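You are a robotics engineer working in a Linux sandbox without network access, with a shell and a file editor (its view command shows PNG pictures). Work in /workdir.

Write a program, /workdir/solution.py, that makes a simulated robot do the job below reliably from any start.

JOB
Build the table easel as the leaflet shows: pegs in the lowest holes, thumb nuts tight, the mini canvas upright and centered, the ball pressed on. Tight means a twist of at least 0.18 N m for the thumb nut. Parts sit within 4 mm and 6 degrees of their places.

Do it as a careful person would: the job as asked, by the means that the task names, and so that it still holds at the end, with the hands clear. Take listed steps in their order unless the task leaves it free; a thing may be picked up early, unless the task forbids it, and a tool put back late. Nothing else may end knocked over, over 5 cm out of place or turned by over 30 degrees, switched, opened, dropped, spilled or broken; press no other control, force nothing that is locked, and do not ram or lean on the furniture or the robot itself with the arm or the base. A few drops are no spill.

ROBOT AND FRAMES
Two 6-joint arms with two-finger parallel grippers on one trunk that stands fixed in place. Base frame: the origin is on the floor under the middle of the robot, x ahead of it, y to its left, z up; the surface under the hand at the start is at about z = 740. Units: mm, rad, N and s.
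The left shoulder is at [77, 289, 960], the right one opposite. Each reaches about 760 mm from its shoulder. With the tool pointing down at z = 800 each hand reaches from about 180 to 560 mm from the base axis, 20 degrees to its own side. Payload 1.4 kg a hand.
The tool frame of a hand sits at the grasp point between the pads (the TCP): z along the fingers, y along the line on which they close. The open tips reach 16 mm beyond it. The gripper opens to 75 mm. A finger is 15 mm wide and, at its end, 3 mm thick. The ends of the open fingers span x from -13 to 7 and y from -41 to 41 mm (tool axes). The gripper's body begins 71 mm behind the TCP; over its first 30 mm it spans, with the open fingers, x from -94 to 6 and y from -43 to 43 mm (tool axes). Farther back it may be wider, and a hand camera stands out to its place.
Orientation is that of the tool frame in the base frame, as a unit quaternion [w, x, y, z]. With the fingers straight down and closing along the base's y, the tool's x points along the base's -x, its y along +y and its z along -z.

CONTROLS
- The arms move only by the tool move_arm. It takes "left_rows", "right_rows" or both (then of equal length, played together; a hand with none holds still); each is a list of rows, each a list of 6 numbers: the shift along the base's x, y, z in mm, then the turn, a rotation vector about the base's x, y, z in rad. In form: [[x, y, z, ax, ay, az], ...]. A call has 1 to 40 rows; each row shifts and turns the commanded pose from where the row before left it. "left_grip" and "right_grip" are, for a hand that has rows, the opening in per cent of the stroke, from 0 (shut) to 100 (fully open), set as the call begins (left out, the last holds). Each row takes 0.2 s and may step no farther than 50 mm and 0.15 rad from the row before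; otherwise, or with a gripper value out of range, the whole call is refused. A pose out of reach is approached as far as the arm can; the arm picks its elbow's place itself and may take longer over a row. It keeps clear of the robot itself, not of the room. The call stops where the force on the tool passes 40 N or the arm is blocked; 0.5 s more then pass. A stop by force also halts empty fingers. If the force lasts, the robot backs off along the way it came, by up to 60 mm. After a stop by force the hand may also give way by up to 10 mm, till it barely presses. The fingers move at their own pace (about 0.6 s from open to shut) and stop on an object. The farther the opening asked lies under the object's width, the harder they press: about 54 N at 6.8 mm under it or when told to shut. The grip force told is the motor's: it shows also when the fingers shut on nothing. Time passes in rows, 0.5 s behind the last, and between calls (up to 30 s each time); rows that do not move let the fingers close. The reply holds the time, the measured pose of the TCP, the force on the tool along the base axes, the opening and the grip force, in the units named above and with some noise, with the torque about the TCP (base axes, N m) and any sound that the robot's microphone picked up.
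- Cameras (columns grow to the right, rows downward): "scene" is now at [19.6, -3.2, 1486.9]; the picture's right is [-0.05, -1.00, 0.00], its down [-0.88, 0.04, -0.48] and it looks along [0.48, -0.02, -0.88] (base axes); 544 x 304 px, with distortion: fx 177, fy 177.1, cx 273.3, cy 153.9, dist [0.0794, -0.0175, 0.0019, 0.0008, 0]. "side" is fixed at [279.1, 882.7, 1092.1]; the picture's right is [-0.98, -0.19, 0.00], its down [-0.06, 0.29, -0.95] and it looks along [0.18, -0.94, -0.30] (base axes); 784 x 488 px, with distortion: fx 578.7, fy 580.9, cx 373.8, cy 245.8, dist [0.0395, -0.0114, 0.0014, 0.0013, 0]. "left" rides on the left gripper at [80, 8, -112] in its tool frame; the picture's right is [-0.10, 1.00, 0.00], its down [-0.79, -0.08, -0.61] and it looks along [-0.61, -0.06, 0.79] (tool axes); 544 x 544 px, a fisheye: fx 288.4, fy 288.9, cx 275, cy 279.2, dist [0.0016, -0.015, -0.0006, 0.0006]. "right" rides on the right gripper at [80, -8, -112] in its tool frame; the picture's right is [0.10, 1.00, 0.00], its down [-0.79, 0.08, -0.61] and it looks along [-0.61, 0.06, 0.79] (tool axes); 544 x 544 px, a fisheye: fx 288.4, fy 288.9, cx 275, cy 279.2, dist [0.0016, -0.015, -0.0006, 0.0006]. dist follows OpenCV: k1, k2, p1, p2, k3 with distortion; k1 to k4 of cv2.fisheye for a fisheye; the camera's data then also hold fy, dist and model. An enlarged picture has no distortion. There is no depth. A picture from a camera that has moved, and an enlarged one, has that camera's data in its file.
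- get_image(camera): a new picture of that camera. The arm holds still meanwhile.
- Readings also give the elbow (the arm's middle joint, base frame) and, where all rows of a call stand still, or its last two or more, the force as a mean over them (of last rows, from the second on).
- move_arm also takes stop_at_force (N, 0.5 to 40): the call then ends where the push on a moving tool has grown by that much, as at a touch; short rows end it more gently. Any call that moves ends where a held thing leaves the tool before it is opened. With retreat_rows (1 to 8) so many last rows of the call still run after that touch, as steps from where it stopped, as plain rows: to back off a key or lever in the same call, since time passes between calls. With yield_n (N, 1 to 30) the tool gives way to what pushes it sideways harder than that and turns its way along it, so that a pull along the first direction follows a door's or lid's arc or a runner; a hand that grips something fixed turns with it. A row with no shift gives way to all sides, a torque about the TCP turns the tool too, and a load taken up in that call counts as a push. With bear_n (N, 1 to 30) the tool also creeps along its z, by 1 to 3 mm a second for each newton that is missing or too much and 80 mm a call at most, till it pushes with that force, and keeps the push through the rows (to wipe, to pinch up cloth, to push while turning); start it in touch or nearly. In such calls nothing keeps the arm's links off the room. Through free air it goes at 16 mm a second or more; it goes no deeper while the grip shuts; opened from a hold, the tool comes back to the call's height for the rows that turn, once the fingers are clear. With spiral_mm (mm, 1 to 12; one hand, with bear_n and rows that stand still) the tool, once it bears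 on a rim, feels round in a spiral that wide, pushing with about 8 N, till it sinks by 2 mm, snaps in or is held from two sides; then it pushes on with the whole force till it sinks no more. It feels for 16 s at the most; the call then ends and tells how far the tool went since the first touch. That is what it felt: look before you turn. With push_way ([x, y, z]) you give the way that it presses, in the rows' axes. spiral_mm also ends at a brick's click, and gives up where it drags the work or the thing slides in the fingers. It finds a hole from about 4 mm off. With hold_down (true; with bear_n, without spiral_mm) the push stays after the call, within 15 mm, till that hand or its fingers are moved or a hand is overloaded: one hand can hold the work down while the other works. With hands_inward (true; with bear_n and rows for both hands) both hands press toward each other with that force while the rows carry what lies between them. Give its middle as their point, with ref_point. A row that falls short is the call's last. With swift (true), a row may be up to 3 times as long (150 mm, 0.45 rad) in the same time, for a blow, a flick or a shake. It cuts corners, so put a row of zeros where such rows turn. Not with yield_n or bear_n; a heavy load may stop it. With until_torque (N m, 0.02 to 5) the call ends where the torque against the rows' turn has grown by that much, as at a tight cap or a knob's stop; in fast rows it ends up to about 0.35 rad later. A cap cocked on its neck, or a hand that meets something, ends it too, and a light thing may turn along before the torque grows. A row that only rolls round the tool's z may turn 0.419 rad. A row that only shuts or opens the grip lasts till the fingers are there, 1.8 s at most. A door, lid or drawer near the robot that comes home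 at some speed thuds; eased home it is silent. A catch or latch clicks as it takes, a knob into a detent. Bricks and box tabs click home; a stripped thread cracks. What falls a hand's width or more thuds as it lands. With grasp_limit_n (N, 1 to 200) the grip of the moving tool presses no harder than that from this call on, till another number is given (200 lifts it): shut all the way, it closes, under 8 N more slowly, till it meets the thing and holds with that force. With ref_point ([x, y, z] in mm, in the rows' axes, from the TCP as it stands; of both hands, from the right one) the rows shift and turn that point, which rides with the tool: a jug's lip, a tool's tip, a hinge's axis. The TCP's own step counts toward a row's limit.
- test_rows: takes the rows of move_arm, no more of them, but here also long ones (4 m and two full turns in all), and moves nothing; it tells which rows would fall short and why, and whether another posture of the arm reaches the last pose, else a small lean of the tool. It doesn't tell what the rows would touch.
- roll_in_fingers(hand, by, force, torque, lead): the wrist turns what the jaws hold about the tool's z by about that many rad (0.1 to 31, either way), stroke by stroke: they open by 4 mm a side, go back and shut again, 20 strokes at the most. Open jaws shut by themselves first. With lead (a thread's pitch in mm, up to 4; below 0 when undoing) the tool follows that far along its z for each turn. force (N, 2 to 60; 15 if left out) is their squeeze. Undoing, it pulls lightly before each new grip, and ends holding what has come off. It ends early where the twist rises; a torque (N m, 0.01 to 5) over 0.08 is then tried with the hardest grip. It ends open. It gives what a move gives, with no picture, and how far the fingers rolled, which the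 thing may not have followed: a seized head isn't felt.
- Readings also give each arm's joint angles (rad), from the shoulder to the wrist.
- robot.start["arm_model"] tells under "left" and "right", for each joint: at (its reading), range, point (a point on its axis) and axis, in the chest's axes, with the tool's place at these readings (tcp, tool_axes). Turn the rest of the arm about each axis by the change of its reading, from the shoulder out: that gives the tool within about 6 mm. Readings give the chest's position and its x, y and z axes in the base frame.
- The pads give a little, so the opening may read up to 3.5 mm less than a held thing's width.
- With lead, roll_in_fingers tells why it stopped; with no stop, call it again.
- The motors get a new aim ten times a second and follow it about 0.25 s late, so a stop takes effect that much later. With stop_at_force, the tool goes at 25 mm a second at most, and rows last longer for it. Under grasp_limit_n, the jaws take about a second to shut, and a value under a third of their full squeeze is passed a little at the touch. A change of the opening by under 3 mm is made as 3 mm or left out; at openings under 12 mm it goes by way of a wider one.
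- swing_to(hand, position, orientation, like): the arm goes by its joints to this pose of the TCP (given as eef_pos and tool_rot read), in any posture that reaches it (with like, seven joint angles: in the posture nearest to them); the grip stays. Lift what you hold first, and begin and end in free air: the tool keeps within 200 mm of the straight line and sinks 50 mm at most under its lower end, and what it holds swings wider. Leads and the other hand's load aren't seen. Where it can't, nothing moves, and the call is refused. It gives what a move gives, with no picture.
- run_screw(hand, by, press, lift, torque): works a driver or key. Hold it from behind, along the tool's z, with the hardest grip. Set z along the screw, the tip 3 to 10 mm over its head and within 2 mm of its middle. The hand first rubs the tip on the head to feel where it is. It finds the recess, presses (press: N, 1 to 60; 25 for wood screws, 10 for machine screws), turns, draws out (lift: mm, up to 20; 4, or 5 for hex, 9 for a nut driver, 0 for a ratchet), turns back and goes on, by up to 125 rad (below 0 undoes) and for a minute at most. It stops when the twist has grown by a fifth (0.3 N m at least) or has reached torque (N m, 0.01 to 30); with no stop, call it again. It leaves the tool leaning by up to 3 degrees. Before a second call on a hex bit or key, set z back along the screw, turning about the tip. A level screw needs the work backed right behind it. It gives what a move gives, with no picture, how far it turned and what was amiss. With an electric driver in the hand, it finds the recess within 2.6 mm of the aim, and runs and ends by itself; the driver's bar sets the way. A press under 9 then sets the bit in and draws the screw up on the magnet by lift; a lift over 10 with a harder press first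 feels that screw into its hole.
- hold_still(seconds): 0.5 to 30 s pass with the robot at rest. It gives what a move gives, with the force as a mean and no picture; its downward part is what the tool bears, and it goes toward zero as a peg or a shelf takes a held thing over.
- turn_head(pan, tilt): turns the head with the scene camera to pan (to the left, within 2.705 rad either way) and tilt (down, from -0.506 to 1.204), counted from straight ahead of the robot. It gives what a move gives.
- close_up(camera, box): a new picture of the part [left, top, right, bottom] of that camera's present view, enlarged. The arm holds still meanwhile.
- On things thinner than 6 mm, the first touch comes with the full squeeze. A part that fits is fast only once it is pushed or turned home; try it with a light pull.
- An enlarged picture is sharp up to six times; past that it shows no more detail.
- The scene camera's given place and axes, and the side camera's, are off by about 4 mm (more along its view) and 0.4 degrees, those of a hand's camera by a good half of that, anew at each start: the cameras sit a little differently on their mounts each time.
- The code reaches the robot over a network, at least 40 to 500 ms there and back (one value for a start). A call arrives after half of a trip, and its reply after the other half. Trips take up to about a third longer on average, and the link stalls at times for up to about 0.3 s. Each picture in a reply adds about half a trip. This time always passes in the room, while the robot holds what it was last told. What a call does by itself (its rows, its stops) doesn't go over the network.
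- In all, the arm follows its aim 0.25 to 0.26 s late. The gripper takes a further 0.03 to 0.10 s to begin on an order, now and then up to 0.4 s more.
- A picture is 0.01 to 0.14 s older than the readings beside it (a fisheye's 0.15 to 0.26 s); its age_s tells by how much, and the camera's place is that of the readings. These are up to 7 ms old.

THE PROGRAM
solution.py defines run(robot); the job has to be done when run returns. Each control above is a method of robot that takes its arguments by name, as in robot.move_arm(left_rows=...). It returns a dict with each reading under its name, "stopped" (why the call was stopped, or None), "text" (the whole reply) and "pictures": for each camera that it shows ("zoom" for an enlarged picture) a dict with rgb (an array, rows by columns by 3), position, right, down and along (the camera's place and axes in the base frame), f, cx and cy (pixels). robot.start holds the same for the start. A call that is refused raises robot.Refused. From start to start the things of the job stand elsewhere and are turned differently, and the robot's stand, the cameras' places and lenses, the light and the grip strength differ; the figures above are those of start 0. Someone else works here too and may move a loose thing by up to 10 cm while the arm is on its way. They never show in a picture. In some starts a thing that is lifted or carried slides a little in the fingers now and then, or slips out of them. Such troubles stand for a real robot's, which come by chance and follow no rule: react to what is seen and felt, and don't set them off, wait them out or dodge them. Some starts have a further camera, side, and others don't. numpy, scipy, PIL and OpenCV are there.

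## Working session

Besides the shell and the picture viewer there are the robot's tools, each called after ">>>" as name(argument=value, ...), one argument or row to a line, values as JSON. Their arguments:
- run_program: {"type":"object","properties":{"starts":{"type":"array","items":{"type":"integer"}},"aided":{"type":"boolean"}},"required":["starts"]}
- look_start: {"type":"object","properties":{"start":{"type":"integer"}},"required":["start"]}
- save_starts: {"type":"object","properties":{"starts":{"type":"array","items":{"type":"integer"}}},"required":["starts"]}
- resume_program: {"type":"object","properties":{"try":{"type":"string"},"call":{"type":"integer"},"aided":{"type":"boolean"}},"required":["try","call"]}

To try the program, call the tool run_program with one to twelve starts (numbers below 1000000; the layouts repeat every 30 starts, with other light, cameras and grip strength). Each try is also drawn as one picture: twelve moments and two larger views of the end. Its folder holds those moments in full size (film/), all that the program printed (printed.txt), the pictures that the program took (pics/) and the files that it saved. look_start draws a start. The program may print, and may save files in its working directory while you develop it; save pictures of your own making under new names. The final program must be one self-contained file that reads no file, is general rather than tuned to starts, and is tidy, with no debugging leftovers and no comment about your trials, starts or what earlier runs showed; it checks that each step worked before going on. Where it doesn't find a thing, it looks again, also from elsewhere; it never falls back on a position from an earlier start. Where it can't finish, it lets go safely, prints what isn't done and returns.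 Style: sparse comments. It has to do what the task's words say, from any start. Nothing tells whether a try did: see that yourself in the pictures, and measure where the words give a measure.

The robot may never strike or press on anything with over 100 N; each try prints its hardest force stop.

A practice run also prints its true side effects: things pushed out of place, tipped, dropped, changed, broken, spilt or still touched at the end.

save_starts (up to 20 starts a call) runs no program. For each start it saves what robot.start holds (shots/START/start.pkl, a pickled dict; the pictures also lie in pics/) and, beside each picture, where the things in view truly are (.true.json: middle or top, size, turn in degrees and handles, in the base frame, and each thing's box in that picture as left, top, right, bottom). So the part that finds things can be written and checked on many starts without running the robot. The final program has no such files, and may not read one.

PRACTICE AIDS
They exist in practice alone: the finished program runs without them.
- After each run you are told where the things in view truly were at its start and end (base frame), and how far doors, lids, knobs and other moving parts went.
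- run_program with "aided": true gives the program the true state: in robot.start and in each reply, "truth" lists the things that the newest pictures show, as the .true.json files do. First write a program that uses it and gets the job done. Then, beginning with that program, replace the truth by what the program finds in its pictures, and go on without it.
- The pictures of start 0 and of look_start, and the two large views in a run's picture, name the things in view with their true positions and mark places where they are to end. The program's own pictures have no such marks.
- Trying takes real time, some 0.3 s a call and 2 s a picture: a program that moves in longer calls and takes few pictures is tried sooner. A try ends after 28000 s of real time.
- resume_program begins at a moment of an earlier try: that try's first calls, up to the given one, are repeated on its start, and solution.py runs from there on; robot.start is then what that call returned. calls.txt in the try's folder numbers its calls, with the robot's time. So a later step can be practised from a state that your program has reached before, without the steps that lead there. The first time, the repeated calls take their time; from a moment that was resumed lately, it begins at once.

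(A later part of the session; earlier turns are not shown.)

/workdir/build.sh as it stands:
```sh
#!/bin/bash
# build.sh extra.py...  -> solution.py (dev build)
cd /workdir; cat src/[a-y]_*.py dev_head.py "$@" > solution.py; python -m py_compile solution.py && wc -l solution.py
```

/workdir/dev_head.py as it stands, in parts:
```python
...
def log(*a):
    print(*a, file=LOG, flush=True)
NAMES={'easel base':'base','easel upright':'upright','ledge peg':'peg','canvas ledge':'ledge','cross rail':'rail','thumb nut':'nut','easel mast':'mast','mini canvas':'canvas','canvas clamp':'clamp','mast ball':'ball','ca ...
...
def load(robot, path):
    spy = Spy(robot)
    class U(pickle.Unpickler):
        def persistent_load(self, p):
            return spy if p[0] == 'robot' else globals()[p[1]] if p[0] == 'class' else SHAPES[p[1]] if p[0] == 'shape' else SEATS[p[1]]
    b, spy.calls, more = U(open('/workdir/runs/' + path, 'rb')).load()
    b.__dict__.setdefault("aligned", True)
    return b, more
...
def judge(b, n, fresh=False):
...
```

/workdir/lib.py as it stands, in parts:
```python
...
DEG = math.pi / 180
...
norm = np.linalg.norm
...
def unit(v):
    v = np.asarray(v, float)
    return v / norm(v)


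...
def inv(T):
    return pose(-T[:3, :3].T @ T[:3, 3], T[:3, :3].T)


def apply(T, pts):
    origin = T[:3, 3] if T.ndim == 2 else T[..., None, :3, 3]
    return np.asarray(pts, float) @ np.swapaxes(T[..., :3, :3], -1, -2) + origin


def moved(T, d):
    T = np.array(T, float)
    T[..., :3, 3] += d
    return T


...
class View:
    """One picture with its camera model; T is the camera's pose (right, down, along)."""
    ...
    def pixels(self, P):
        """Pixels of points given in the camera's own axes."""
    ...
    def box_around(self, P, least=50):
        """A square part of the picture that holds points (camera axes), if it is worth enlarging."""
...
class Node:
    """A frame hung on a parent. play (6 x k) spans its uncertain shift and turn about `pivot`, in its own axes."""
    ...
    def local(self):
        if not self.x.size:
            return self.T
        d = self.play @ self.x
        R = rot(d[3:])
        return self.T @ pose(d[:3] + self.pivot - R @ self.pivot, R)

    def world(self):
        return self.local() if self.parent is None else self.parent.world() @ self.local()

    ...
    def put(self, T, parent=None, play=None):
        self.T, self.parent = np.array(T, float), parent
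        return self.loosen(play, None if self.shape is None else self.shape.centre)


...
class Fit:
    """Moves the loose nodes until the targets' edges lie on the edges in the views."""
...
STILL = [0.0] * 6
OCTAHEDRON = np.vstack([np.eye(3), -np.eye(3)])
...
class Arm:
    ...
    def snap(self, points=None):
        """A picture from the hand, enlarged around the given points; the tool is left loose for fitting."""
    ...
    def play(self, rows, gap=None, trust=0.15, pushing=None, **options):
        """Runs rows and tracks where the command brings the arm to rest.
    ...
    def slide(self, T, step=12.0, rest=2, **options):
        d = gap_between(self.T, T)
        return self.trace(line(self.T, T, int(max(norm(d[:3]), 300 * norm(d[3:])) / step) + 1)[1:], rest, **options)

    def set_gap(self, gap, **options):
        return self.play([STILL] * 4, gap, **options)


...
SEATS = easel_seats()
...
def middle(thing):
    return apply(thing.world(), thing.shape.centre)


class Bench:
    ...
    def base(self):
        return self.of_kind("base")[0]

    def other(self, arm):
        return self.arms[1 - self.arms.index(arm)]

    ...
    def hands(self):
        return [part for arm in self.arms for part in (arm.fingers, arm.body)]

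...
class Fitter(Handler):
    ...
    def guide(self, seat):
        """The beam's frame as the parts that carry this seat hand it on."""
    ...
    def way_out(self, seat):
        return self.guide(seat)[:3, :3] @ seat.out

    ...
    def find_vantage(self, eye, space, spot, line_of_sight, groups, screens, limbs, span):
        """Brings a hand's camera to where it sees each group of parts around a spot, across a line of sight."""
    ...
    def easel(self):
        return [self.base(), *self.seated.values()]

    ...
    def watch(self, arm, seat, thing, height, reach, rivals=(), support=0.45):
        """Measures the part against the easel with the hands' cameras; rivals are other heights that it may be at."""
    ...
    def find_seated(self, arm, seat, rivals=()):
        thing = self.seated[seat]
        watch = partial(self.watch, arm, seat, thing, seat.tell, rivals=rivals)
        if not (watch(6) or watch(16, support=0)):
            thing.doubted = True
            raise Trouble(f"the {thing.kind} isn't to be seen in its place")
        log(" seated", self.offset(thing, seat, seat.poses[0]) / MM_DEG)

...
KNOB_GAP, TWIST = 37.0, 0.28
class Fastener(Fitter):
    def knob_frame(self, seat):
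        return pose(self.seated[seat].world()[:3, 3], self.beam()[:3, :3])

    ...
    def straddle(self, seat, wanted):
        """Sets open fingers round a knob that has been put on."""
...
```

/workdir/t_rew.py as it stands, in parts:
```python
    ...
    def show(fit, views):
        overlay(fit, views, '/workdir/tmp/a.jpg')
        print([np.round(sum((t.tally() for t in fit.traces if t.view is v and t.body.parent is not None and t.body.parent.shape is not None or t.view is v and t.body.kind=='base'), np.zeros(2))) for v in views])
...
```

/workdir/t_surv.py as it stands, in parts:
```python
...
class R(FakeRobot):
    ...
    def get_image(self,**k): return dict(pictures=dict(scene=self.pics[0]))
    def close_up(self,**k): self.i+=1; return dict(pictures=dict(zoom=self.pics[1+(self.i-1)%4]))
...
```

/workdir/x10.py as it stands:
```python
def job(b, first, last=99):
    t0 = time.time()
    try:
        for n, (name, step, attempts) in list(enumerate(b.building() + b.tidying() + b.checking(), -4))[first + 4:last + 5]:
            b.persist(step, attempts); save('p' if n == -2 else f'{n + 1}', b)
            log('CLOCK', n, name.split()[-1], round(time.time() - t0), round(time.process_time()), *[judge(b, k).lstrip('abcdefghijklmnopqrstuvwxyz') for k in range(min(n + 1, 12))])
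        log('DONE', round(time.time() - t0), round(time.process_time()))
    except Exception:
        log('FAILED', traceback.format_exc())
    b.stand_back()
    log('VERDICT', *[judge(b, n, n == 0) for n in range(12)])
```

```bash
cd /workdir; cat src/c_cam.py | sed -n 1,70p; grep -n "def withdraw" -A16 src/*.py; grep -n "def let_go" -A22 src/k_handle.py; sed -n 1,131p src/j_bench.py | grep -n "def " 
```

```text
# ---------------------------------------------------------------- cameras

class View:
    """One picture with its camera model; T is the camera's pose (right, down, along)."""

    def __init__(self, pic):
        self.rgb = np.asarray(pic["rgb"], np.uint8)
        self.smooth = self.rgb.astype(np.float32)
        self.h, self.w = self.rgb.shape[:2]
        u, _, vt = np.linalg.svd(np.column_stack([pic["right"], pic["down"], pic["along"]]))
        self.T = pose(pic["position"], u @ vt)
        self.f = np.array([pic["f"], pic.get("fy", pic["f"])], float)
        self.c = np.array([pic["cx"], pic["cy"]], float)
        self.dist = np.asarray(pic["dist"], float) if "dist" in pic else None
        self.fisheye = pic.get("model") == "fisheye"

    def _bend(self, t):
        k, t2 = self.dist, t * t
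        return t * (1 + t2 * (k[0] + t2 * (k[1] + t2 * (k[2] + t2 * k[3]))))

    def _warp(self, n):
        k = self.dist
        x, y = n[..., 0], n[..., 1]
        r2 = np.minimum(x * x + y * y, 5.0)
        g = 1 + r2 * (k[0] + r2 * (k[1] + r2 * k[4]))
        return np.stack([x * g + 2 * k[2] * x * y + k[3] * (r2 + 2 * x * x),
                         y * g + k[2] * (r2 + 2 * y * y) + 2 * k[3] * x * y], -1)

    def pixels(self, P):
        """Pixels of points given in the camera's own axes."""
        P = np.asarray(P, float)
        if self.fisheye:
            r = np.maximum(np.hypot(P[..., 0], P[..., 1]), 1e-9)
            n = P[..., :2] * (self._bend(np.minimum(np.arctan2(r, P[..., 2]), 1.8)) / r)[..., None]
        else:
            n = P[..., :2] / np.maximum(P[..., 2:], 1e-3)
            if self.dist is not None:
                n = self._warp(n)
        return n * self.f + self.c

    def project(self, P):
        return self.pixels(apply(inv(self.T), P))

    def rays(self, uv):
        """Unit rays in the camera's own axes."""
        n = (np.asarray(uv, float) - self.c) / self.f
        if self.fisheye:
            r = np.maximum(np.hypot(n[..., 0], n[..., 1]), 1e-9)
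            t = r.copy()
            for _ in range(8):
                t += r - self._bend(t)
            return np.concatenate([n * (np.sin(t) / r)[..., None], np.cos(t)[..., None]], -1)
        m = n.copy()
        if self.dist is not None:
            for _ in range(15):
                m += n - self._warp(m)
        d = np.concatenate([m, np.ones_like(m[..., :1])], -1)
        return d / norm(d, axis=-1, keepdims=True)

    def box_around(self, P, least=50):
        """A square part of the picture that holds points (camera axes), if it is worth enlarging."""
        uv = np.clip(self.pixels(P), 0, (self.w, self.h))
        half = min(max(least, (uv.max(0) - uv.min(0)).max() / 2), min(self.w, self.h) / 2)
        middle = np.clip((uv.max(0) + uv.min(0)) / 2, half, (self.w - half, self.h - half))
        rays = self.rays(middle + half * np.array([(-1, -1), (-1, 1), (1, -1), (1, 1)]))
        if np.ptp(rays[:, :2] / rays[:, 2:], axis=0).max() < 2.2:
            return [int(v) for v in np.r_[middle - half, middle + half]]
        return None
src/k_handle.py:317:    def withdraw(self, arm):
src/k_handle.py-318-        """Backs the hand out in a straight line, as far as it takes to have room."""
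src/k_handle.py-319-        space, steps, best = self.space(arm), np.arange(0, 161, 8.0), (-NEVER, None)
src/k_handle.py-320-        ways = [-arm.T[:3, 2], EZ, EZ - arm.T[:3, 2], *(self.rng.normal(size=(24, 3)) - arm.T[:3, 2])]
src/k_handle.py-321-        for i, way in enumerate(map(unit, ways)):
src/k_handle.py-322-            if i > 2 and best[0] > 12:
src/k_handle.py-323-                break
src/k_handle.py-324-            run = np.array([moved(arm.T, way * s) for s in steps])
src/k_handle.py-325-            q, room = arm.joints(run)
src/k_handle.py-326-            clear = space.gaps(q)
src/k_handle.py-327-            fine = np.cumprod((room > 0.02) & (clear > min(2, clear[0] - 1))).astype(bool)
src/k_handle.py-328-            merit = np.where(fine, np.minimum(clear, 22) - steps / 40 + np.minimum(steps, 32) / 8, -NEVER)
src/k_handle.py-329-            best = max(best, (merit.max(), run[merit.argmax()]), key=lambda b: b[0])
src/k_handle.py-330-        if best[1] is not None:
src/k_handle.py-331-            arm.slide(best[1], 8)
src/k_handle.py-332-
src/k_handle.py-333-    def let_go(self, arm, parent=None, push=np.zeros(3)):
333:    def let_go(self, arm, parent=None, push=np.zeros(3)):
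334-        """Takes the strain off the arm, but for a push, and opens in two steps so that nothing is sent rolling."""
335-        thing, T, width = arm.held, arm.held.world(), arm.gap
336-        arm.slide(moved(arm.T, push), rest=0, trust=0)
337-        for more in (5, 13):
338-            arm.set_gap(min(75, width + more))
339-        arm.held = None
340-        return thing.put(T if parent is None else inv(parent.world()) @ T, parent)
341-
342-    def mistrust(self, thing):
343-        thing.fallen = True
344-        self.dropped.add(thing.kind)
345-
346-    def lose(self, thing):
347-        """Gives up a part that has fallen; the canvas may well be standing there, so the arms go on avoiding it."""
348-        self.mistrust(thing.put(thing.world()))
349-        if thing.kind != "canvas":
350-            self.things.remove(thing)
351-
352-    def put_down(self, arm, T):
353-        thing = arm.held
354-        self.go(arm, arm.joints(moved(T, 25 * EZ) @ inv(thing.local()))[0])
355-        if self.find_hold(arm):
9:def lying_play(T, across, angle):
14:def new_thing(kind, T, across=3.0, angle=2.0):
20:def middle(thing):
25:    def __init__(self, robot):
31:    def of_kind(self, kind):
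34:    def base(self):
37:    def other(self, arm):
40:    def space(self, arm, gap=None):
44:    def go(self, arm, q, gap=None, margins=(25, 12, 5)):
55:    def park(self, arm):
59:    def hands(self):
62:    def fit(self, views, targets, reach, rounds=3):
65:    def in_sight(self, view, things):
69:    def aim_camera(self, arm):
83:    def viewpoints(self, arm, point, count, near, far, rise=1.0):
96:    def calibrate(self, arm):
```

```bash
cd /workdir; cat > xg.py <<'E'
class Gauge:
    def __init__(s, b, eye, worker=None, kinds=(11, 5, 6, 7, 4)):
        s.b, s.eye, s.kinds = b, eye, kinds
        beam = b.beam(); spot = apply(beam, (0, 0, 150))
        groups = [[(t.kind, t.world()) for t in b.easel()]]
        space = b.space(eye) if worker is None else worker
        for k in range(4):
            ok = b.find_vantage(eye, space, spot, beam[:3, 1], groups, [], np.zeros((0, 3)), 0)
            if ok: break
        log('GAUGE', ok)
    def __call__(s, tag):
        b, out = s.b, []
        things = [b.base()] + [b.seated[SEATS[k]] for k in s.kinds if SEATS[k] in b.seated]
        for t in things:
            pts = apply(t.world(), t.shape.verts)
            box = s.eye.full_view.box_around(apply(inv(s.eye.lens.world()), middle(t) + (pts - middle(t)) * 1.1), 46)
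            key = ('box', id(t))
            box = s.__dict__.setdefault('boxes', {}).setdefault(key, box)
            r = b.robot.close_up(camera=s.eye.hand, box=box) if box else b.robot.get_image(camera=s.eye.hand)
            v = View(r['pictures']['zoom' if box else s.eye.hand])
            C = s.eye.lens.world() @ inv(s.eye.full_view.T) if False else s.eye.lens.world() @ v.T if False else s.eye.lens.world()
            P = v.pixels(apply(inv(C), pts)); Q = v.pixels(apply(inv(C), pts + b.beam()[:3, 1]))
            pred = np.r_[P.min(0), P.max(0)]; J = np.r_[Q.min(0), Q.max(0)] - pred
            c = [np.array(u['box'], float) for u in r['truth'] if NAMES.get(u['name']) == t.kind]
            if not c: out.append(f'{t.kind} ?'); continue
            got = min(c, key=lambda x: norm(x - pred))
            use = (got > 1) & (got < np.array([v.w, v.h] * 2) - 2)
            first = s.__dict__.setdefault('first', {}).setdefault(key, got)
            out.append(f'{t.kind} {((got - first) * J)[use].sum() / max((J * J)[use].sum(), 1e-6):5.2f}')
        log('G', tag.ljust(12), round(b.robot.last['time']), ' | '.join(out), *[judge(b, k) for k in (5, 6, 7, 11)])
E
cat > x27.py <<'E'
def run(robot):
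    b, more = load(robot, '080_start334/state_12.pkl')
    seat = SEATS[11]
    arm, grip, _ = b.straddle(seat, 1)
    g = Gauge(b, b.other(arm))
    g('start'); g('again')
    way, back = b.way_out(seat), b.beam()[:3, 1]
    b.find_seated(arm, seat)
    arm.slide(b.knob_frame(seat) @ grip, 6, trust=0.4)
    lean = apply(b.guide(seat), seat.lead) - apply(b.beam(), seat.lead)
    upright = moved(arm.T, (lean @ way) * way - lean)
    log('LEAN', b.beam()[:3, :3].T @ lean)
    arm.play([STILL] * 8, 0, grasp_limit_n=6)
    g('gripped')
    for forward in (5, 10, 15, 20, 10, 6, 3):
        arm.slide(moved(upright, -forward * back), 2, trust=0)
        log("  drawn", b.beam()[:3, :3].T @ (arm.T - upright)[:3, 3], arm.gap, arm.force)
        g(f'fw {forward}')
    arm.set_gap(KNOB_GAP, grasp_limit_n=200)
    g('released')
    for k in range(4):
        b.robot.hold_still(seconds=30); g('wait')
E
./build.sh xg.py x27.py
```

```text
3223 solution.py
```

>>> resume_program(
  try="080_start334",
  call=764,
  aided=true,
)

```text
start 334: the program crashed; ended at 1717 s after 7 calls; force stops 0; side effects: none; picture: runs/081_start334/film.png
truly, at the start (base frame, mm): easel base middle [564.0, 191.0, 764.0], turned -1.0 degrees; easel upright middle [504.0, 469.0, 748.0], turned -1.0 degrees; ledge peg middle [318.0, 257.0, 747.0], turned 81.0 degrees; easel upright middle [440.0, 514.0, 748.0], turned 10.0 degrees; ledge peg middle [305.0, -113.0, 747.0], turned -107.0 degrees; canvas ledge middle [332.0, 25.0, 750.0], turned -91.0 degrees; cross rail middle [476.0, 38.0, 748.0], turned -20.0 degrees; easel mast middle [368.0, 565.0, 746.0], turned 1.0 degrees; mini canvas middle [652.0, 498.0, 821.0], turned -114.0 degrees; canvas clamp middle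 [604.0, -154.0, 753.0], turned 76.0 degrees; thumb nut middle [432.0, -110.0, 747.0], turned 76.0 degrees; thumb nut middle [584.0, -245.0, 747.0], turned 10.0 degrees; mast ball middle [540.0, -67.0, 751.0], turned -75.0 degrees; wine charm box middle [380.0, -590.0, 753.0], turned -82.0 degrees; peg holder middle [360.0, -150.0, 755.0], turned -90.0 degrees; varnish jar middle [380.0, -690.0, 760.0], turned -90.0 degrees
truly, at the end (base frame, mm): easel base middle [408.0, 33.0, 764.0], turned 164.0 degrees; easel upright middle [474.0, 26.0, 848.0], turned -17.0 degrees; ledge peg middle [478.0, 38.0, 803.0], turned 157.0 degrees; easel upright middle [349.0, 61.0, 848.0], turned -17.0 degrees; ledge peg middle [353.0, 73.0, 803.0], turned 157.0 degrees; canvas ledge middle [417.0, 62.0, 821.0], turned 164.0 degrees; cross rail middle [408.0, 31.0, 916.0], turned -16.0 degrees; easel mast middle [409.0, 36.0, 887.0], turned -16.0 degrees; mini canvas middle [416.0, 58.0, 898.0], turned 164.0 degrees; canvas clamp middle [409.0, 32.0, 976.0], turned 164.0 degrees; thumb nut middle [345.0, 47.0, 931.0], turned -7.0 degrees; thumb nut middle [470.0, 12.0, 931.0], turned -13.0 degrees; mast ball middle [403.0, 12.0, 1014.0], turned -92.0 degrees; peg holder middle [360.0, -150.0, 755.0], turned -90.0 degrees
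Traceback (most recent call last):
  File "solution.py", line 3207, in run
    g('start'); g('again')
    ~^^^^^^^^^
  File "solution.py", line 3195, in __call__
    c = [np.array(u['box'], float) for u in r['truth'] if NAMES.get(u['name']) == t.kind]
                  ~^^^^^^^
KeyError: 'box'
```

```bash
cd /workdir; sed -n 1,243p src/f_fit.py; sed -n 55,68p src/j_bench.py
```

```text
# ---------------------------------------------------------------- fitting shapes to pictures

class Node:
    """A frame hung on a parent. play (6 x k) spans its uncertain shift and turn about `pivot`, in its own axes."""

    def __init__(self, T, parent=None, shape=None, play=None, pivot=None):
        self.T, self.parent, self.shape = np.array(T, float), parent, shape
        self.loosen(play, pivot)

    def loosen(self, play=None, pivot=None):
        play = np.zeros(6) if play is None else np.asarray(play, float)
        if play.ndim == 1:
            play = np.diag(play * MM_DEG)[:, play > 0]
        self.play, self.pivot = play, np.zeros(3) if pivot is None else np.asarray(pivot, float)
        self.x = np.zeros(play.shape[1])
        return self

    def start_at(self, T):
        """Moves the node as near to the local pose T as its play allows."""
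        D = inv(self.T) @ T
        d = np.r_[apply(D, self.pivot) - self.pivot, rotvec(D[:3, :3])]
        self.x = np.clip(np.linalg.lstsq(self.play / MM_DEG[:, None], d / MM_DEG, rcond=None)[0], -3, 3)

    def local(self):
        if not self.x.size:
            return self.T
        d = self.play @ self.x
        R = rot(d[3:])
        return self.T @ pose(d[:3] + self.pivot - R @ self.pivot, R)

    def world(self):
        return self.local() if self.parent is None else self.parent.world() @ self.local()

    def ancestry(self):
        return [self] + ([] if self.parent is None else self.parent.ancestry())

    def put(self, T, parent=None, play=None):
        self.T, self.parent = np.array(T, float), parent
        return self.loosen(play, None if self.shape is None else self.shape.centre)


def first_hit(bodies, C, rays):
    """What rays from the camera C meet first: distance, normal (camera axes) and tint."""
    dist, normal, tint = np.full(len(rays), np.inf), np.zeros((len(rays), 3)), np.full(len(rays), GREY)
    for body in bodies:
        M = inv(body.world()) @ C
        own = rays @ M[:3, :3].T
        to = body.shape.centre - M[:3, 3]
        k = np.flatnonzero(to @ to - np.maximum(own @ to, 0) ** 2 < body.shape.radius ** 2)
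        if k.size:
            d, n, t = body.shape.cast(M[:3, 3], own[k])
            closer = d < dist[k]
            k = k[closer]
            dist[k], normal[k], tint[k] = d[closer], n[closer] @ M[:3, :3], t[closer]
    return dist, normal, tint


class Trace:
    """Points on the visible edges of one body in one view, and the picture's edges near each of them."""

    def __init__(self, view, body, bodies, reach, most=420):
        self.view, self.body, self.hung_on = view, body, body.ancestry() + view.node.ancestry()
        shape, C = body.shape, view.node.world()
        M = inv(C) @ body.world()
        a, b = shape.verts[shape.edges[:, 0]], shape.verts[shape.edges[:, 1]]
        to_eye = inv(M)[:3, 3] - (a + b) / 2
        to_eye /= norm(to_eye, axis=1, keepdims=True)
        facing = np.einsum("ijk,ik->ij", shape.sides, to_eye)
        fronts = (facing > 0).sum(1)
        live = np.where(shape.kinds == SHARP, fronts > 0, fronts == 1)
        e = np.flatnonzero(np.where(shape.kinds >= RIM, facing[:, 0] > 0.15, live))
        steps = np.maximum(1, (norm(b[e] - a[e], axis=1) / 0.5).astype(int))
        part = (np.arange(steps.sum()) - np.repeat(np.cumsum(steps) - steps, steps) + 0.5) / np.repeat(steps, steps)
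        e, steps = np.repeat(e, steps), np.repeat(steps, steps)
        P = a[e] + (b[e] - a[e]) * part[:, None]
        Pc = apply(M, P)
        uv = view.pixels(Pc)
        along = view.pixels(apply(M, P + (b[e] - a[e]) / steps[:, None])) - uv
        length = norm(along, axis=1)
        ok = (Pc[:, 2] > 0.35 * norm(Pc, axis=1)) & (uv > 4).all(1) & (uv < (view.w - 5, view.h - 5)).all(1)
        run = np.cumsum(length * ok)
        self.pace = max(2.5, run[-1] / most) if run.size else 2.5
        k = np.flatnonzero(np.diff(np.floor(run / self.pace), prepend=0) > 0)
        e, P, Pc, uv = e[k], P[k], Pc[k], uv[k]
        along = along[k] / length[k, None]
        across = along[:, ::-1] * (-1, 1)

        depth = norm(Pc, axis=1)
        rays = np.vstack([Pc / depth[:, None], view.rays(uv - 1.2 * across), view.rays(uv + 1.2 * across)])
        dist, normal, tint = (v.reshape(3, len(P), *v.shape[1:]) for v in first_hit(bodies, C, rays))
        rim = shape.kinds[e] >= RIM
        self.colour = CHROMA[tint[2]] - CHROMA[tint[1]]
        self.shade = (tint[1] == BLACK) * 1.0 - (tint[2] == BLACK)
        inward = view.pixels(apply(M, P + 0.1 * shape.sides[e, 1])) - uv
        self.shade[rim] = -(np.sign((inward * across).sum(1)) * np.where(shape.kinds[e] == SEAM, 3, 1))[rim]
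        self.colour[rim] = 0
        crease = (normal[1] * normal[2]).sum(1) < 0.85
        step = np.abs(np.minimum(dist[1], 1e4) - np.minimum(dist[2], 1e4)) > 6 + 8 * depth / view.f[0]
        self.worth = np.where(rim | (tint[1] != tint[2]), 1.0, np.where(crease, 0.6, 0.3 * step))
        self.worth[(shape.kinds[e] == SEAM) & (view.f[0] / depth < 1.5)] = 0
        clear = (dist[0] > depth - 0.8) & (np.minimum(dist[1], dist[2]) > depth - 3 - 10 * depth / view.f[0])
        k = np.flatnonzero(clear & (self.worth > 0))
        self.edge, self.P, self.uv, self.across = e[k], P[k], uv[k], across[k]
        self.colour, self.shade, self.worth = self.colour[k], self.shade[k], self.worth[k]
        self.scale, self.curved = view.f[0] / depth[k], shape.kinds[e[k]] == ROUND
        self.at, self.score = np.zeros((len(k), 5)), np.zeros((len(k), 5))
        if k.size:
            self._search(along[k], reach)

    def _search(self, along, reach):
        s = np.arange(-2 * int(reach + 4), 2 * int(reach + 4) + 1) * 0.5
        path = self.uv[:, None] + s[None, :, None] * self.across[:, None]
        rgb = sum(cv2.remap(self.view.smooth, (path + t * along[:, None]).astype(np.float32), None, cv2.INTER_LINEAR,
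                            borderMode=cv2.BORDER_REPLICATE) for t in (-1.3, 0, 1.3)) / 3
        slope = norm(ndimage.gaussian_filter1d(rgb, 1.5, axis=1, order=1), axis=2)
        total = rgb.sum(2) + 24
        chroma = np.stack([rgb[..., 0] - rgb[..., 2], rgb[..., 0] - rgb[..., 1]], -1) / total[..., None]
        d_light = np.log(np.roll(total, -3, 1) / np.roll(total, 3, 1))
        d_chroma = np.roll(chroma, -4, 1) - np.roll(chroma, 4, 1)
        size = (self.colour ** 2).sum(1)[:, None]
        match = (d_chroma * self.colour[:, None]).sum(2) / np.maximum(size, 1e-6)
        plain = np.where(self.shade[:, None] == 0, np.abs(d_light) / 0.2, d_light * self.shade[:, None] / 0.3)
        plain = np.clip(plain, 0, 1)
        score = np.where(size > 0.02, np.clip(2.0 * match, 0, 1) * 0.85 + 0.15 * plain * (match > -0.1), 0.8 * plain)
        score = np.maximum(score, 0.75 * plain * self.curved[:, None])
        left, right = np.roll(slope, 1, 1), np.roll(slope, -1, 1)
        peak = (slope > left) & (slope >= right) & (slope > 0.7) & (np.abs(s) <= reach)
        score = score * peak * np.sqrt(slope / ndimage.maximum_filter1d(slope + 1e-6, 9, axis=1))
        best = np.argsort(-score * (1 - 0.3 * np.abs(s) / reach), axis=1)[:, :5]
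        fine = s + 0.25 * (left - right) / np.minimum(left - 2 * slope + right, -1e-6)
        self.at, self.score = np.take_along_axis(fine, best, 1), np.take_along_axis(score, best, 1)

    def tally(self, longest=np.inf):
        """How much of the edges, up to some length, was found and how much was expected."""
        ends = self.body.shape.verts[self.body.shape.edges[self.edge]]
        counts = (norm(ends[:, 0] - ends[:, 1], axis=1) < longest) & (self.body.shape.kinds[self.edge] != SEAM)
        w = self.worth ** 2 * self.pace * counts
        return np.array([w @ np.minimum(self.hit / 0.6, 1), w.sum()])

    def offsets(self):
        M = inv(self.view.node.world()) @ self.body.world()
        return ((self.view.pixels(apply(M, self.P)) - self.uv) * self.across).sum(1)


class Fit:
    """Moves the loose nodes until the targets' edges lie on the edges in the views."""

    def __init__(self, views, targets, others=(), reach=6.0, rounds=3):
        bodies = list(targets) + [b for b in others if b not in targets]
        chained = [n for b in list(targets) + [v.node for v in views] for n in b.ancestry()]
        self.nodes = [n for n in dict.fromkeys(chained) if n.x.size]
        self.cuts = np.cumsum([0] + [n.x.size for n in self.nodes])
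        self.cov = np.eye(self.cuts[-1])
        for i in range(rounds):
            self.traces = []
            for v in views:
                for b in targets:
                    far = norm(apply(b.world(), b.shape.centre) - v.node.world()[:3, 3])
                    span = float(np.clip(reach * 0.35 ** i * v.f[0] / far, 3, 60))
                    t = Trace(v, b, bodies, span)
                    t.span = span
                    if len(t.P):
                        self.traces.append(t)
            if self.traces:
                self._solve(i == 0)

    def _put(self, x):
        for n, a, b in zip(self.nodes, self.cuts, self.cuts[1:]):
            n.x = x[a:b].copy()

    def _solve(self, wide):
        def stack(f):
            return np.concatenate([f(t) for t in self.traces])

        x0 = np.concatenate([np.zeros(0)] + [n.x for n in self.nodes])
        at, score, worth = stack(lambda t: t.at), stack(lambda t: t.score), stack(lambda t: t.worth)
        span = stack(lambda t: np.full(len(t.P), t.span))
        floor = stack(lambda t: np.maximum(0.6, 0.14 * t.scale))
        weight = worth * stack(lambda t: np.minimum(1.0, t.pace / t.scale / 3) * 0.5)
        J = np.zeros((len(at), len(x0)))
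        for node, first in zip(self.nodes, self.cuts):
            for i in range(node.x.size):
                node.x[i] += 1e-3
                J[:, first + i] = stack(lambda t: t.offsets() * 1e3 if node in t.hung_on else np.zeros(len(t.P)))
                node.x[i] -= 1e-3

        def agreement(d, sigma):
            r = at - (J @ d)[:, None]
            return r, score * np.exp(-0.5 * (r / sigma[:, None]) ** 2)

        def settle(d, spreads):
            H = np.eye(len(x0))
            for spread in spreads:
                sigma = np.maximum(span * spread, floor)
                r, p = agreement(d, sigma)
                p = p / (p.sum(1, keepdims=True) + 0.15) * (weight / sigma ** 2)[:, None]
                H = (J.T * p.sum(1)) @ J + np.eye(len(x0))
                d = d + np.linalg.solve(H, J.T @ (p * r).sum(1) - x0 - d)
            merit = 2 * weight @ agreement(d, 1.5 * floor)[1].max(1, initial=0) - 0.5 * (x0 + d) @ (x0 + d)
            return merit, d, H

        tries = [settle(np.zeros(len(x0)), np.geomspace(top, 0.02, 14)) for top in (0.6, 0.3, 0.12)]
        if wide and len(x0):
            rng = np.random.default_rng(0)
            seeds = rng.normal(size=(200, len(x0))) * rng.uniform(0.3, 1.5, (200, 1))
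            seeds /= np.maximum(1, np.sqrt(((seeds @ J.T / span) ** 2).mean(1)) / 0.6)[:, None]
            rank = [weight @ agreement(d, np.maximum(0.15 * span, floor))[1].max(1) for d in seeds]
            tries += [settle(d, np.geomspace(0.2, 0.02, 12)) for d in (-x0, *seeds[np.argsort(rank)[-8:]])]
        _, d, H = max(tries, key=lambda t: t[0])
        self._put(x0 + d)
        self.cov = np.linalg.inv(H)
        hit, i = agreement(d, 1.8 * floor)[1].max(1, initial=0), 0
        for t in self.traces:
            t.hit, i = hit[i:i + len(t.P)], i + len(t.P)

    def tally(self, body, longest=np.inf):
        return sum((t.tally(longest) for t in self.traces if t.body is body), np.zeros(2))

    def quality(self, body, longest=np.inf):
        found, expected = self.tally(body, longest)
        return found / (expected + 8)

    def support(self, bodies):
        """The share of the bodies' edges that were found in the view that agrees least."""
        traces = [t for t in self.traces if t.body in bodies]
        return min((np.divide(*sum(t.tally() for t in traces if t.view is view) + 15)
                    for view in {t.view for t in traces}), default=0)

    def likeness(self, body):
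        """A quality that gives holes and ends more say, to tell a part from its mirror image."""
        return self.quality(body) + 0.5 * self.quality(body, 26)

    def own_cov(self, node):
        a = self.cuts[self.nodes.index(node)]
        return self.cov[a:a + node.x.size, a:a + node.x.size]

    def keep(self, node):
        """Makes the fitted pose, and what is left of its uncertainty, the node's new starting point."""
        play = node.play @ np.linalg.cholesky(self.own_cov(node))
        node.T = node.local()
        node.loosen(play, node.pivot)
    def park(self, arm):
        if np.abs(arm.q - PARKED - arm.offset).max() > 0.1:
            self.go(arm, PARKED + arm.offset)

    def hands(self):
        return [part for arm in self.arms for part in (arm.fingers, arm.body)]

    def fit(self, views, targets, reach, rounds=3):
        return Fit(views, targets, self.things + self.hands(), reach, rounds)

    def in_sight(self, view, things):
        seen = apply(inv(view.node.world()), [middle(t) for t in things])
        return [t for t, p in zip(things, seen) if p[2] > 0.62 * norm(p) and norm(p) < 550]
```

```bash
cd /workdir; cat > xg.py <<'E'
class Gauge:
    def __init__(s, b, eye, kinds=(11, 10, 9, 5, 6, 7, 4)):
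        s.b, s.eye, s.kinds = b, eye, [k for k in kinds if SEATS[k] in b.seated]
        beam = b.beam(); spot = apply(beam, (0, 0, 140))
        groups = [[(t.kind, t.world()) for t in b.easel()], [(t.kind, t.world()) for k, t in b.seated.items() if k.kind in ('nut', 'rail')]]
        for k in range(4):
            ok = b.find_vantage(eye, b.space(eye), spot, beam[:3, 1], groups, b.things, np.zeros((0, 3)), 110)
            if ok: break
        seat = SEATS[5]
        b.watch(eye, seat, b.seated[seat], 0, 8); b.watch(eye, seat, b.seated[seat], 0, 4)
        s.R = b.beam()[:3, :3]
        s.nodes = {t: Node(t.world(), shape=t.shape) for t in b.easel()}
        s.first = None
        log('GAUGE', ok, s.R.T @ unit(spot - eye.lens.world()[:3, 3]))
    def __call__(s, tag):
        b = s.b
        shown = [b.base()] + [b.seated[SEATS[k]] for k in s.kinds]
        views = [s.eye.snap(np.vstack([middle(t) + 30 * OCTAHEDRON for t in shown[1:-1]])), s.eye.snap()]
        s.eye.tool.put(s.eye.T)
        for n in s.nodes.values():
            own = n.T[:3, :3].T @ s.R
            n.put(n.local(), play=np.c_[np.r_[own[:, :2] * 2.5, np.zeros((3, 2))], np.r_[np.zeros(3), own[:, 0] * 0.6 * DEG], np.r_[np.zeros(3), own[:, 2] * 0.6 * DEG]])
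        fit = Fit(views, list(s.nodes.values()), b.hands(), 5, 3)
        y = np.array([(s.R.T @ middle(s.nodes[t]))[1] for t in shown])
        s.first = y if s.first is None else s.first
        d = y - s.first; d[1:] -= d[0]
        log('G', tag.ljust(10), round(b.robot.last['time']), ' '.join(f'{t.kind} {v:5.2f}' for t, v in zip(shown, d)), '|', *[judge(b, k).lstrip('abcdefghijklmnopqrstuvwxyz') for k in (5, 6, 7, 11)])
        if tag in ('start', 'fw 20'): show(fit, views)
E
./build.sh xg.py x27.py
```

```text
3221 solution.py
```

>>> resume_program(
  try="080_start334",
  call=764,
  aided=true,
)

```text
start 334: the program crashed; ended at 1721 s after 14 calls; force stops 0; side effects: none; picture: runs/082_start334/film.png
truly, at the start (base frame, mm): easel base middle [564.0, 191.0, 764.0], turned -1.0 degrees; easel upright middle [504.0, 469.0, 748.0], turned -1.0 degrees; ledge peg middle [318.0, 257.0, 747.0], turned 81.0 degrees; easel upright middle [440.0, 514.0, 748.0], turned 10.0 degrees; ledge peg middle [305.0, -113.0, 747.0], turned -107.0 degrees; canvas ledge middle [332.0, 25.0, 750.0], turned -91.0 degrees; cross rail middle [476.0, 38.0, 748.0], turned -20.0 degrees; easel mast middle [368.0, 565.0, 746.0], turned 1.0 degrees; mini canvas middle [652.0, 498.0, 821.0], turned -114.0 degrees; canvas clamp middle [604.0, -154.0, 753.0], turned 76.0 degrees; thumb nut middle [432.0, -110.0, 747.0], turned 76.0 degrees; thumb nut middle [584.0, -245.0, 747.0], turned 10.0 degrees; mast ball middle [540.0, -67.0, 751.0], turned -75.0 degrees; wine charm box middle [380.0, -590.0, 753.0], turned -82.0 degrees; peg holder middle [360.0, -150.0, 755.0], turned -90.0 degrees; varnish jar middle [380.0, -690.0, 760.0], turned -90.0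 degrees
truly, at the end (base frame, mm): easel base middle [408.0, 33.0, 764.0], turned 164.0 degrees; easel upright middle [474.0, 26.0, 848.0], turned -17.0 degrees; ledge peg middle [478.0, 38.0, 803.0], turned 157.0 degrees; easel upright middle [349.0, 61.0, 848.0], turned -17.0 degrees; ledge peg middle [353.0, 73.0, 803.0], turned 157.0 degrees; canvas ledge middle [417.0, 62.0, 821.0], turned 164.0 degrees; cross rail middle [408.0, 31.0, 916.0], turned -16.0 degrees; easel mast middle [409.0, 36.0, 887.0], turned -16.0 degrees; mini canvas middle [416.0, 58.0, 898.0], turned 164.0 degrees; canvas clamp middle [409.0, 32.0, 976.0], turned 164.0 degrees; thumb nut middle [345.0, 47.0, 931.0], turned -7.0 degrees; thumb nut middle [470.0, 12.0, 931.0], turned -13.0 degrees; mast ball middle [403.0, 12.0, 1014.0], turned -92.0 degrees; peg holder middle [360.0, -150.0, 755.0], turned -90.0 degrees
Traceback (most recent call last):
  File "solution.py", line 3205, in run
    g('start'); g('again')
    ~^^^^^^^^^
  File "solution.py", line 3198, in __call__
    log('G', tag.ljust(10), round(b.robot.last['time']), ' '.join(f'{t.kind} {v:5.2f}' for t, v in zip(shown, d)), '|', *[judge(b, k).lstrip('abcdefghijklmnopqrstuvwxyz') for k in (5, 6, 7, 11)])
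                                  ~~~~~~~~~~~~^^^^^^^^
KeyError: 'time'
```

```bash
cd /workdir; grep -e ^G -e LEAN -e drawn -e shown runs/082*/log.txt
```

```text
     shown 1
     shown 2
     shown 3
     shown 4
GAUGE True [-0.78 -0.05 -0.63]
```

```bash
cd /workdir; sed -i "s/round(b.robot.last\['time'\])/round(b.robot.last.get('time', 0))/" xg.py; ./build.sh xg.py x27.py
```

```text
3221 solution.py
```

>>> resume_program(
  try="080_start334",
  call=764,
  aided=true,
)

```text
start 334: the program ran to its end; ended at 1881 s after 57 calls; force stops 0; side effects: none; picture: runs/083_start334/film.png
truly, at the start (base frame, mm): easel base middle [564.0, 191.0, 764.0], turned -1.0 degrees; easel upright middle [504.0, 469.0, 748.0], turned -1.0 degrees; ledge peg middle [318.0, 257.0, 747.0], turned 81.0 degrees; easel upright middle [440.0, 514.0, 748.0], turned 10.0 degrees; ledge peg middle [305.0, -113.0, 747.0], turned -107.0 degrees; canvas ledge middle [332.0, 25.0, 750.0], turned -91.0 degrees; cross rail middle [476.0, 38.0, 748.0], turned -20.0 degrees; easel mast middle [368.0, 565.0, 746.0], turned 1.0 degrees; mini canvas middle [652.0, 498.0, 821.0], turned -114.0 degrees; canvas clamp middle [604.0, -154.0, 753.0], turned 76.0 degrees; thumb nut middle [432.0, -110.0, 747.0], turned 76.0 degrees; thumb nut middle [584.0, -245.0, 747.0], turned 10.0 degrees; mast ball middle [540.0, -67.0, 751.0], turned -75.0 degrees; wine charm box middle [380.0, -590.0, 753.0], turned -82.0 degrees; peg holder middle [360.0, -150.0, 755.0], turned -90.0 degrees; varnish jar middle [380.0, -690.0, 760.0], turned -90.0 degrees
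truly, at the end (base frame, mm): easel base middle [408.0, 33.0, 764.0], turned 164.0 degrees; easel upright middle [474.0, 26.0, 848.0], turned -17.0 degrees; ledge peg middle [478.0, 38.0, 803.0], turned 157.0 degrees; easel upright middle [349.0, 61.0, 848.0], turned -17.0 degrees; ledge peg middle [353.0, 74.0, 803.0], turned 157.0 degrees; canvas ledge middle [417.0, 62.0, 821.0], turned 164.0 degrees; cross rail middle [408.0, 31.0, 916.0], turned -16.0 degrees; easel mast middle [409.0, 36.0, 887.0], turned -16.0 degrees; mini canvas middle [416.0, 58.0, 898.0], turned 164.0 degrees; canvas clamp middle [409.0, 32.0, 976.0], turned 164.0 degrees; thumb nut middle [345.0, 47.0, 931.0], turned -6.0 degrees; thumb nut middle [470.0, 12.0, 931.0], turned -12.0 degrees; mast ball middle [403.0, 12.0, 1014.0], turned -92.0 degrees; peg holder middle [360.0, -150.0, 755.0], turned -90.0 degrees
```

```bash
cd /workdir; grep -e ^G -e LEAN -e drawn -e shown runs/083*/log.txt
```

```text
     shown 1
     shown 2
     shown 3
     shown 4
GAUGE True [-0.84  0.03 -0.54]
G start      0 base  0.00 ball  0.00 clamp  0.00 canvas  0.00 rail  0.00 nut  0.00 nut  0.00 ledge  0.00 | [-1,1,1] [0,0,1] [-1,1,1] [-1,4,-2]
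     shown 5
G again      0 base -0.04 ball  0.02 clamp  0.02 canvas  0.02 rail  0.02 nut -0.74 nut  0.01 ledge -0.03 | [-1,1,1] [0,0,1] [-1,1,1] [-1,4,-2]
     shown 6
LEAN [0.39 3.01 0.1 ]
G gripped    0 base -0.17 ball  0.08 clamp  0.02 canvas  0.01 rail  0.05 nut -0.23 nut  0.07 ledge  0.19 | [-1,1,1] [0,0,1] [-1,1,1] [-1,4,-2]
  drawn [-0.03 -1.9  -0.18] 24.6 [-0.78 -1.2   0.49]
G fw 5       0 base -0.22 ball -4.23 clamp -3.16 canvas -1.34 rail -0.89 nut -2.09 nut -1.05 ledge -0.35 | [-1,0,1] [0,-1,1] [0,0,1] [-2,-1,-2]
  drawn [ 0.07 -5.25 -0.11] 24.6 [3.87 1.93 3.98]
G fw 10      0 base -0.27 ball -7.33 clamp -5.91 canvas -2.78 rail -2.74 nut -1.53 nut -2.99 ledge -0.72 | [-1,-2,0] [-1,-3,0] [-1,-2,0] [-2,-4,-1]
  drawn [ 0.38 -8.61 -0.27] 24.6 [-0.03 -1.6   1.62]
G fw 15      0 base -0.33 ball -10.30 clamp -8.30 canvas -4.12 rail -4.49 nut -1.43 nut -4.87 ledge -0.34 | [-1,-3,1] [0,-5,1] [0,-3,0] [-1,-7,-2]
  drawn [  1.04 -11.21  -0.68] 24.6 [2.33 0.21 3.54]
G fw 20      0 base -0.42 ball -12.84 clamp -10.29 canvas -5.29 rail -5.90 nut -2.69 nut -6.44 ledge -0.73 | [-1,-5,1] [-1,-6,1] [0,-5,1] [-2,-9,-1]
     shown 7
  drawn [ 0.73 -5.67 -0.33] 24.6 [3.14 2.55 4.01]
G fw 10      0 base -0.38 ball -7.84 clamp -6.04 canvas -2.95 rail -2.93 nut -3.16 nut -3.20 ledge -0.47 | [-1,-2,0] [-1,-3,0] [-1,-2,0] [-1,-4,-1]
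  drawn [ 1.03 -3.76 -0.47] 24.6 [3.82 3.3  3.96]
G fw 6       0 base -0.39 ball -5.58 clamp -4.09 canvas -1.88 rail -1.60 nut -1.78 nut -1.79 ledge -0.39 | [-1,-1,0] [-1,-2,0] [0,-1,1] [-2,-2,-2]
  drawn [ 0.39 -1.85 -0.48] 24.6 [2.74 2.69 3.15]
G fw 3       0 base -0.44 ball -4.29 clamp -2.93 canvas -1.19 rail -0.75 nut -2.51 nut -0.90 ledge -0.36 | [-1,0,1] [0,-1,1] [0,0,1] [-1,0,-2]
G released   0 base -0.46 ball  0.11 clamp  0.41 canvas  0.41 rail  0.22 nut -2.46 nut  0.19 ledge  0.61 | [-1,1,1] [0,0,1] [-1,1,1] [-1,4,-2]
G wait       0 base -0.67 ball -0.07 clamp  0.44 canvas  0.46 rail  0.18 nut -0.29 nut  0.21 ledge  0.73 | [-1,1,1] [0,0,1] [-1,1,1] [-1,4,-2]
G wait       0 base -0.76 ball -0.12 clamp  0.46 canvas  0.47 rail  0.23 nut  1.77 nut  0.24 ledge  0.55 | [-1,1,1] [0,0,1] [-1,1,1] [-1,4,-2]
G wait       0 base -0.83 ball -0.22 clamp  0.51 canvas  0.41 rail  0.30 nut  0.91 nut  0.26 ledge  0.14 | [-1,1,1] [0,0,1] [-1,1,1] [-1,4,-2]
G wait       0 base -0.80 ball -0.27 clamp  0.56 canvas  0.27 rail  0.26 nut  3.73 nut  0.24 ledge -0.00 | [-1,1,1] [0,0,1] [-1,1,1] [-1,4,-2]
```

```bash
cd /workdir; sed -n '/^CLOCK 5/,/^CLOCK 7/p' runs/080_start334/log.txt | grep -v -e watch -e shown | cut -c1-170; grep -h ^STROKE runs/07[79]*/log.txt runs/080*/log.txt | awk '{print int($3)}' | sort -n | uniq -c; grep -n "def room_cost" -A22 src/k_handle.py
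```

```text
CLOCK 5 rail 559 78 [0,1,0] [0,0,0] [0,-1,0] [0,-1,0] [1,0,-1] [0,2,1]
DIRECT nut right 1.81 [[-0.92, 0.0, 0.38, -3.35], [0.0, 1.0, 0.0, 0.0], [-0.38, 0.0, -0.92, 19.08]]
look nut 0.94 [1.44] [ 0.16 -1.06  0.    0.    0.    1.47] [ 0.02  0.07 -0.02 -0.01  0.1  -0.  ]
look nut 0.94 [1.46] [0.06 1.22 0.   0.   0.   2.1 ] [-0.03 -0.43 -0.14  0.03  0.07 -0.  ]
at grip [ 0.91 -0.78  0.07 -0.11  0.05 -0.26] None [-2.28 -0.44  0.8 ]
shut 24.3 26 [-1.63 -0.22  1.36]
hold nut 0.92 [-0.01  0.35 -0.45 -0.25 -0.73 -0.08] 24.3
line up [0.8]
hold nut 0.88 [ 0.3   0.47 -0.22  0.   -0.26  0.03] 24.3
eye 692 60 2.61 243 [ 0.15 -0.97 -0.17] [ 0.79  0.16 -0.59]
 sight [ 1.63 -1.58 31.73  0.91 -0.52  0.67] at 11.599999999999994 [0.8  0.71 0.59]
SAVED 6h423 call 423
 sight [-0.54  0.69 17.09 -0.02 -0.38  0.2 ] at 11.599999999999994 [ 0.2  0.6 -0.3]
 sight [ 0.07  0.1  13.38  0.15  0.25  0.04] at 11.599999999999994 [4.  2.3 0.1]
 sight [ 0.25 -0.7   9.46 -0.48  0.24  0.09] at 11.599999999999994 [-5.9 -5.4 -2.6]
   rivals [ 6.14  0.    3.    9.   12.  ] [1.33 0.33 1.27 1.22 0.33]
 seated [-0.33 -0.4   6.12 -0.11  0.35 -0.05]
STROKE right 149.99999999999997
 seated [-1.   -0.18  7.33 -0.07  0.19 -0.12]
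 seated [-0.6  -0.55  6.95  0.03 -0.08 -0.03]
  stroke False False 0.07 24.3 [-4.1 -6.6 -3.3]
  stroke False False 0.06 24.3 [-4.7 -6.1 -3.5]
  stroke False False 0.07 24.3 [-1.9 -2.9 -1.1]
 seated [-0.18 -0.72  5.53  0.25  0.05  1.45]
  stroke False False -0.0 24.3 [-1.9 -3.1 -0.2]
  stroke False False 0.06 24.3 [-2.2 -3.2 -1.4]
  stroke False False 0.03 24.3 [-2.8 -3.4 -2.6]
 seated [-0.03 -0.5   4.36  0.26  0.05  0.23]
  stroke False False 0.07 24.3 [-2.5 -3.2 -2.6]
  stroke False False 0.05 24.3 [ 0.9 -1.5 -1.7]
  stroke False False 0.02 24.3 [-2.4 -4.1 -1.2]
 seated [-0.08 -0.47  3.08  0.16  0.03 -0.02]
  stroke False False 0.0 24.3 [-5.  -6.4 -0.3]
  stroke False False 0.08 24.3 [-3.2 -3.7 -2. ]
  stroke False False 0.03 24.3 [-3.1 -3.5 -2.5]
 seated [ 0.07 -0.57  1.76 -0.05 -0.03 -0.27]
  stroke False False 0.01 24.3 [-4.  -6.2 -1.6]
  stroke False False 0.05 24.3 [-1.6 -3.2 -2.3]
   # 481 move_arm stopped in row 14 (right hand): the torque grew by the amount asked; the commanded pose is now the measured one
  stroke False True -0.09 24.3 [-1.7 -1.2  0.2]
 seated [ 0.88 -1.03  0.42 -0.32 -0.26 -0.66]
   # 484 move_arm stopped in row 18 (right hand): the torque grew by the amount asked; the commanded pose is now the measured one
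  stroke True True 0.08 24.3 [-4.3 -1.7 -2.4]
   rivals [0.88 3.   6.  ] [1.09 1.06 0.38]
 seated [ 0.26 -0.55  0.77 -0.28  0.03  0.03]
SAVED 7 call 487
CLOCK 6 nut 719 85 [1,0,0] [0,1,0] [0,-2,0] [0,0,0] [0,0,-1] [-1,2,1] [1,0,1]
DIRECT nut right 1.58 [[-1.0, 0.0, 0.0, 0.0], [0.0, 1.0, 0.0, 0.0], [0.0, 0.0, -1.0, 19.0]]
look nut 0.89 [1.38] [ 0.29 -1.06  0.    0.    0.   -0.21] [ 0.03  0.02  0.37 -0.01  0.05 -0.  ]
look nut 0.92 [1.41] [-0.16  0.01  0.    0.    0.    1.73] [-0.04 -0.   -0.03  0.    0.04  0.  ]
at grip [-0.04 -1.17  0.51  0.11 -0.06 -0.02] None [-1.98 -0.83  1.26]
shut 24.3 26 [-0.05 -0.07  1.43]
hold nut 0.81 [-0.08  0.33 -1.35  0.42 -0.58  0.15] 24.3
line up [0.34]
hold nut 0.78 [ 0.08  0.33 -0.13  0.48 -0.1   0.12] 24.3
eye 681 57 2.57 252 [-0.02 -0.96 -0.29] [ 0.33 -0.25 -0.91]
 sight [-0.1   2.55 29.67  0.68 -0.02  0.66] at 11.599999999999994 [1.62 0.67 0.23]
SAVED 7h501 call 501
 sight [ 0.14 -0.56 16.7   0.26 -0.14  0.19] at 11.599999999999994 [-0.2  0.4 -0.4]
 sight [-0.18 -0.21  6.22  0.29  0.16 -0.34] at 11.599999999999994 [1.  0.2 0.1]
   rivals [ 6.21  0.    3.    9.   12.  ] [1.3  0.61 0.99 1.   0.73]
 seated [ 0.31 -0.2   6.21  0.11 -0.19  0.21]
STROKE right 157.5
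 seated [ 0.25 -0.21  6.56 -0.62 -0.66 -0.7 ]
 seated [ 0.07  0.3   6.86 -0.64 -0.52 -0.02]
  stroke False False 0.06 24.6 [-3.8 -4.8  0.1]
  stroke False False 0.05 24.3 [-1.3 -2.  -0.5]
  stroke False False 0.03 24.3 [-0.6 -2.5  0. ]
 seated [ 0.36 -0.49  5.34 -0.08 -0.24  0.8 ]
  stroke False False 0.04 24.6 [-1.5 -2.4  0.9]
  stroke False False 0.05 24.9 [-1.5 -3.8 -1.5]
  stroke False False 0.01 24.6 [-1.3 -2.8 -0.3]
 seated [-0.14 -0.09  4.3  -0.22 -0.21  0.04]
  stroke False False 0.04 24.3 [-0.1 -1.1  1.3]
  stroke False False 0.04 24.3 [-1.  -3.5  0.3]
  stroke False False 0.04 24.6 [1.5 0.5 0.8]
 seated [ 0.36 -0.62  2.41 -0.27 -0.46 -0.04]
  stroke False False 0.07 24.6 [-2.2 -3.3  0.1]
  stroke False False -0.02 24.3 [ 0.2 -0.4  0.8]
  stroke False False 0.05 24.3 [-0.6 -2.4 -0.4]
 seated [ 0.65 -0.76  1.26 -0.26 -0.16  0.  ]
  stroke False False 0.05 24.6 [-0.4 -1.4 -0.8]
   # 554 move_arm stopped in row 22 (right hand): the torque grew by the amount asked; the commanded pose is now the measured one
  stroke False True -0.06 24.9 [0.5 1.9 2.8]
 seated [ 0.28 -0.64  0.45 -0.36 -0.22  0.01]
   # 557 move_arm stopped in row 14 (right hand): the torque grew by the amount asked; the commanded pose is now the measured one
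  stroke True True 0.04 24.0 [0.9 0.  2.5]
   rivals [0.24 3.   6.  ] [1.25 1.21 0.5 ]
 seated [ 0.51 -0.84  0.22 -0.51 -0.39 -0.09]
SAVED 8 call 560
CLOCK 7 nut 877 92 [0,0,0] [-1,1,0] [-1,-2,-1] [-1,-2,0] [-1,0,-1] [-1,1,1] [0,0,1] [-1,1,1]
     29 7
      1 119
      1 135
      3 142
      3 149
     50 157
40:    def room_cost(self, arm, T, gaps, bodies, least=1):
41-        """The cost of runs of tool poses for what they pass close to."""
42-        cost = np.zeros(len(T))
43-        for gap in np.unique(gaps):
44-            runs = T[gaps == gap]
45-            flat = runs.reshape(-1, 4, 4)
46-            clear = np.minimum(hand_gaps(flat, gap, bodies + [PLATFORM], 5),
47-                               Space(arm, None, bodies, gap).limbs(arm.joints(flat)[0]) + 4)
48-            cost[gaps == gap] = strain(clear.reshape(len(runs), -1).min(1), 7, least)
49-        return cost
50-
51-    def approach(self, T, heights=(0, 20, HOVER)):
52-        """Tool poses on the way down to grips T."""
53-        away = -0.6 * T[..., :3, 2] + 0.4 * EZ
54-        return np.stack([moved(T, away * s) for s in heights], -3)
55-
56-    def pick_costs(self, arm, thing, coming, gaps, cost, bodies=None):
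57-        """What grips cost for taking a part; those that can't beat the best found count as impossible."""
58-        T, found = thing.world(), np.full(len(cost), NEVER)
59-        runs = self.approach(T @ coming)
60-        cost = cost + self.reach_cost(arm, runs)
61-        for failed in self.failed_grips:
62-            d = gap_between(failed, runs[:, 0])
```

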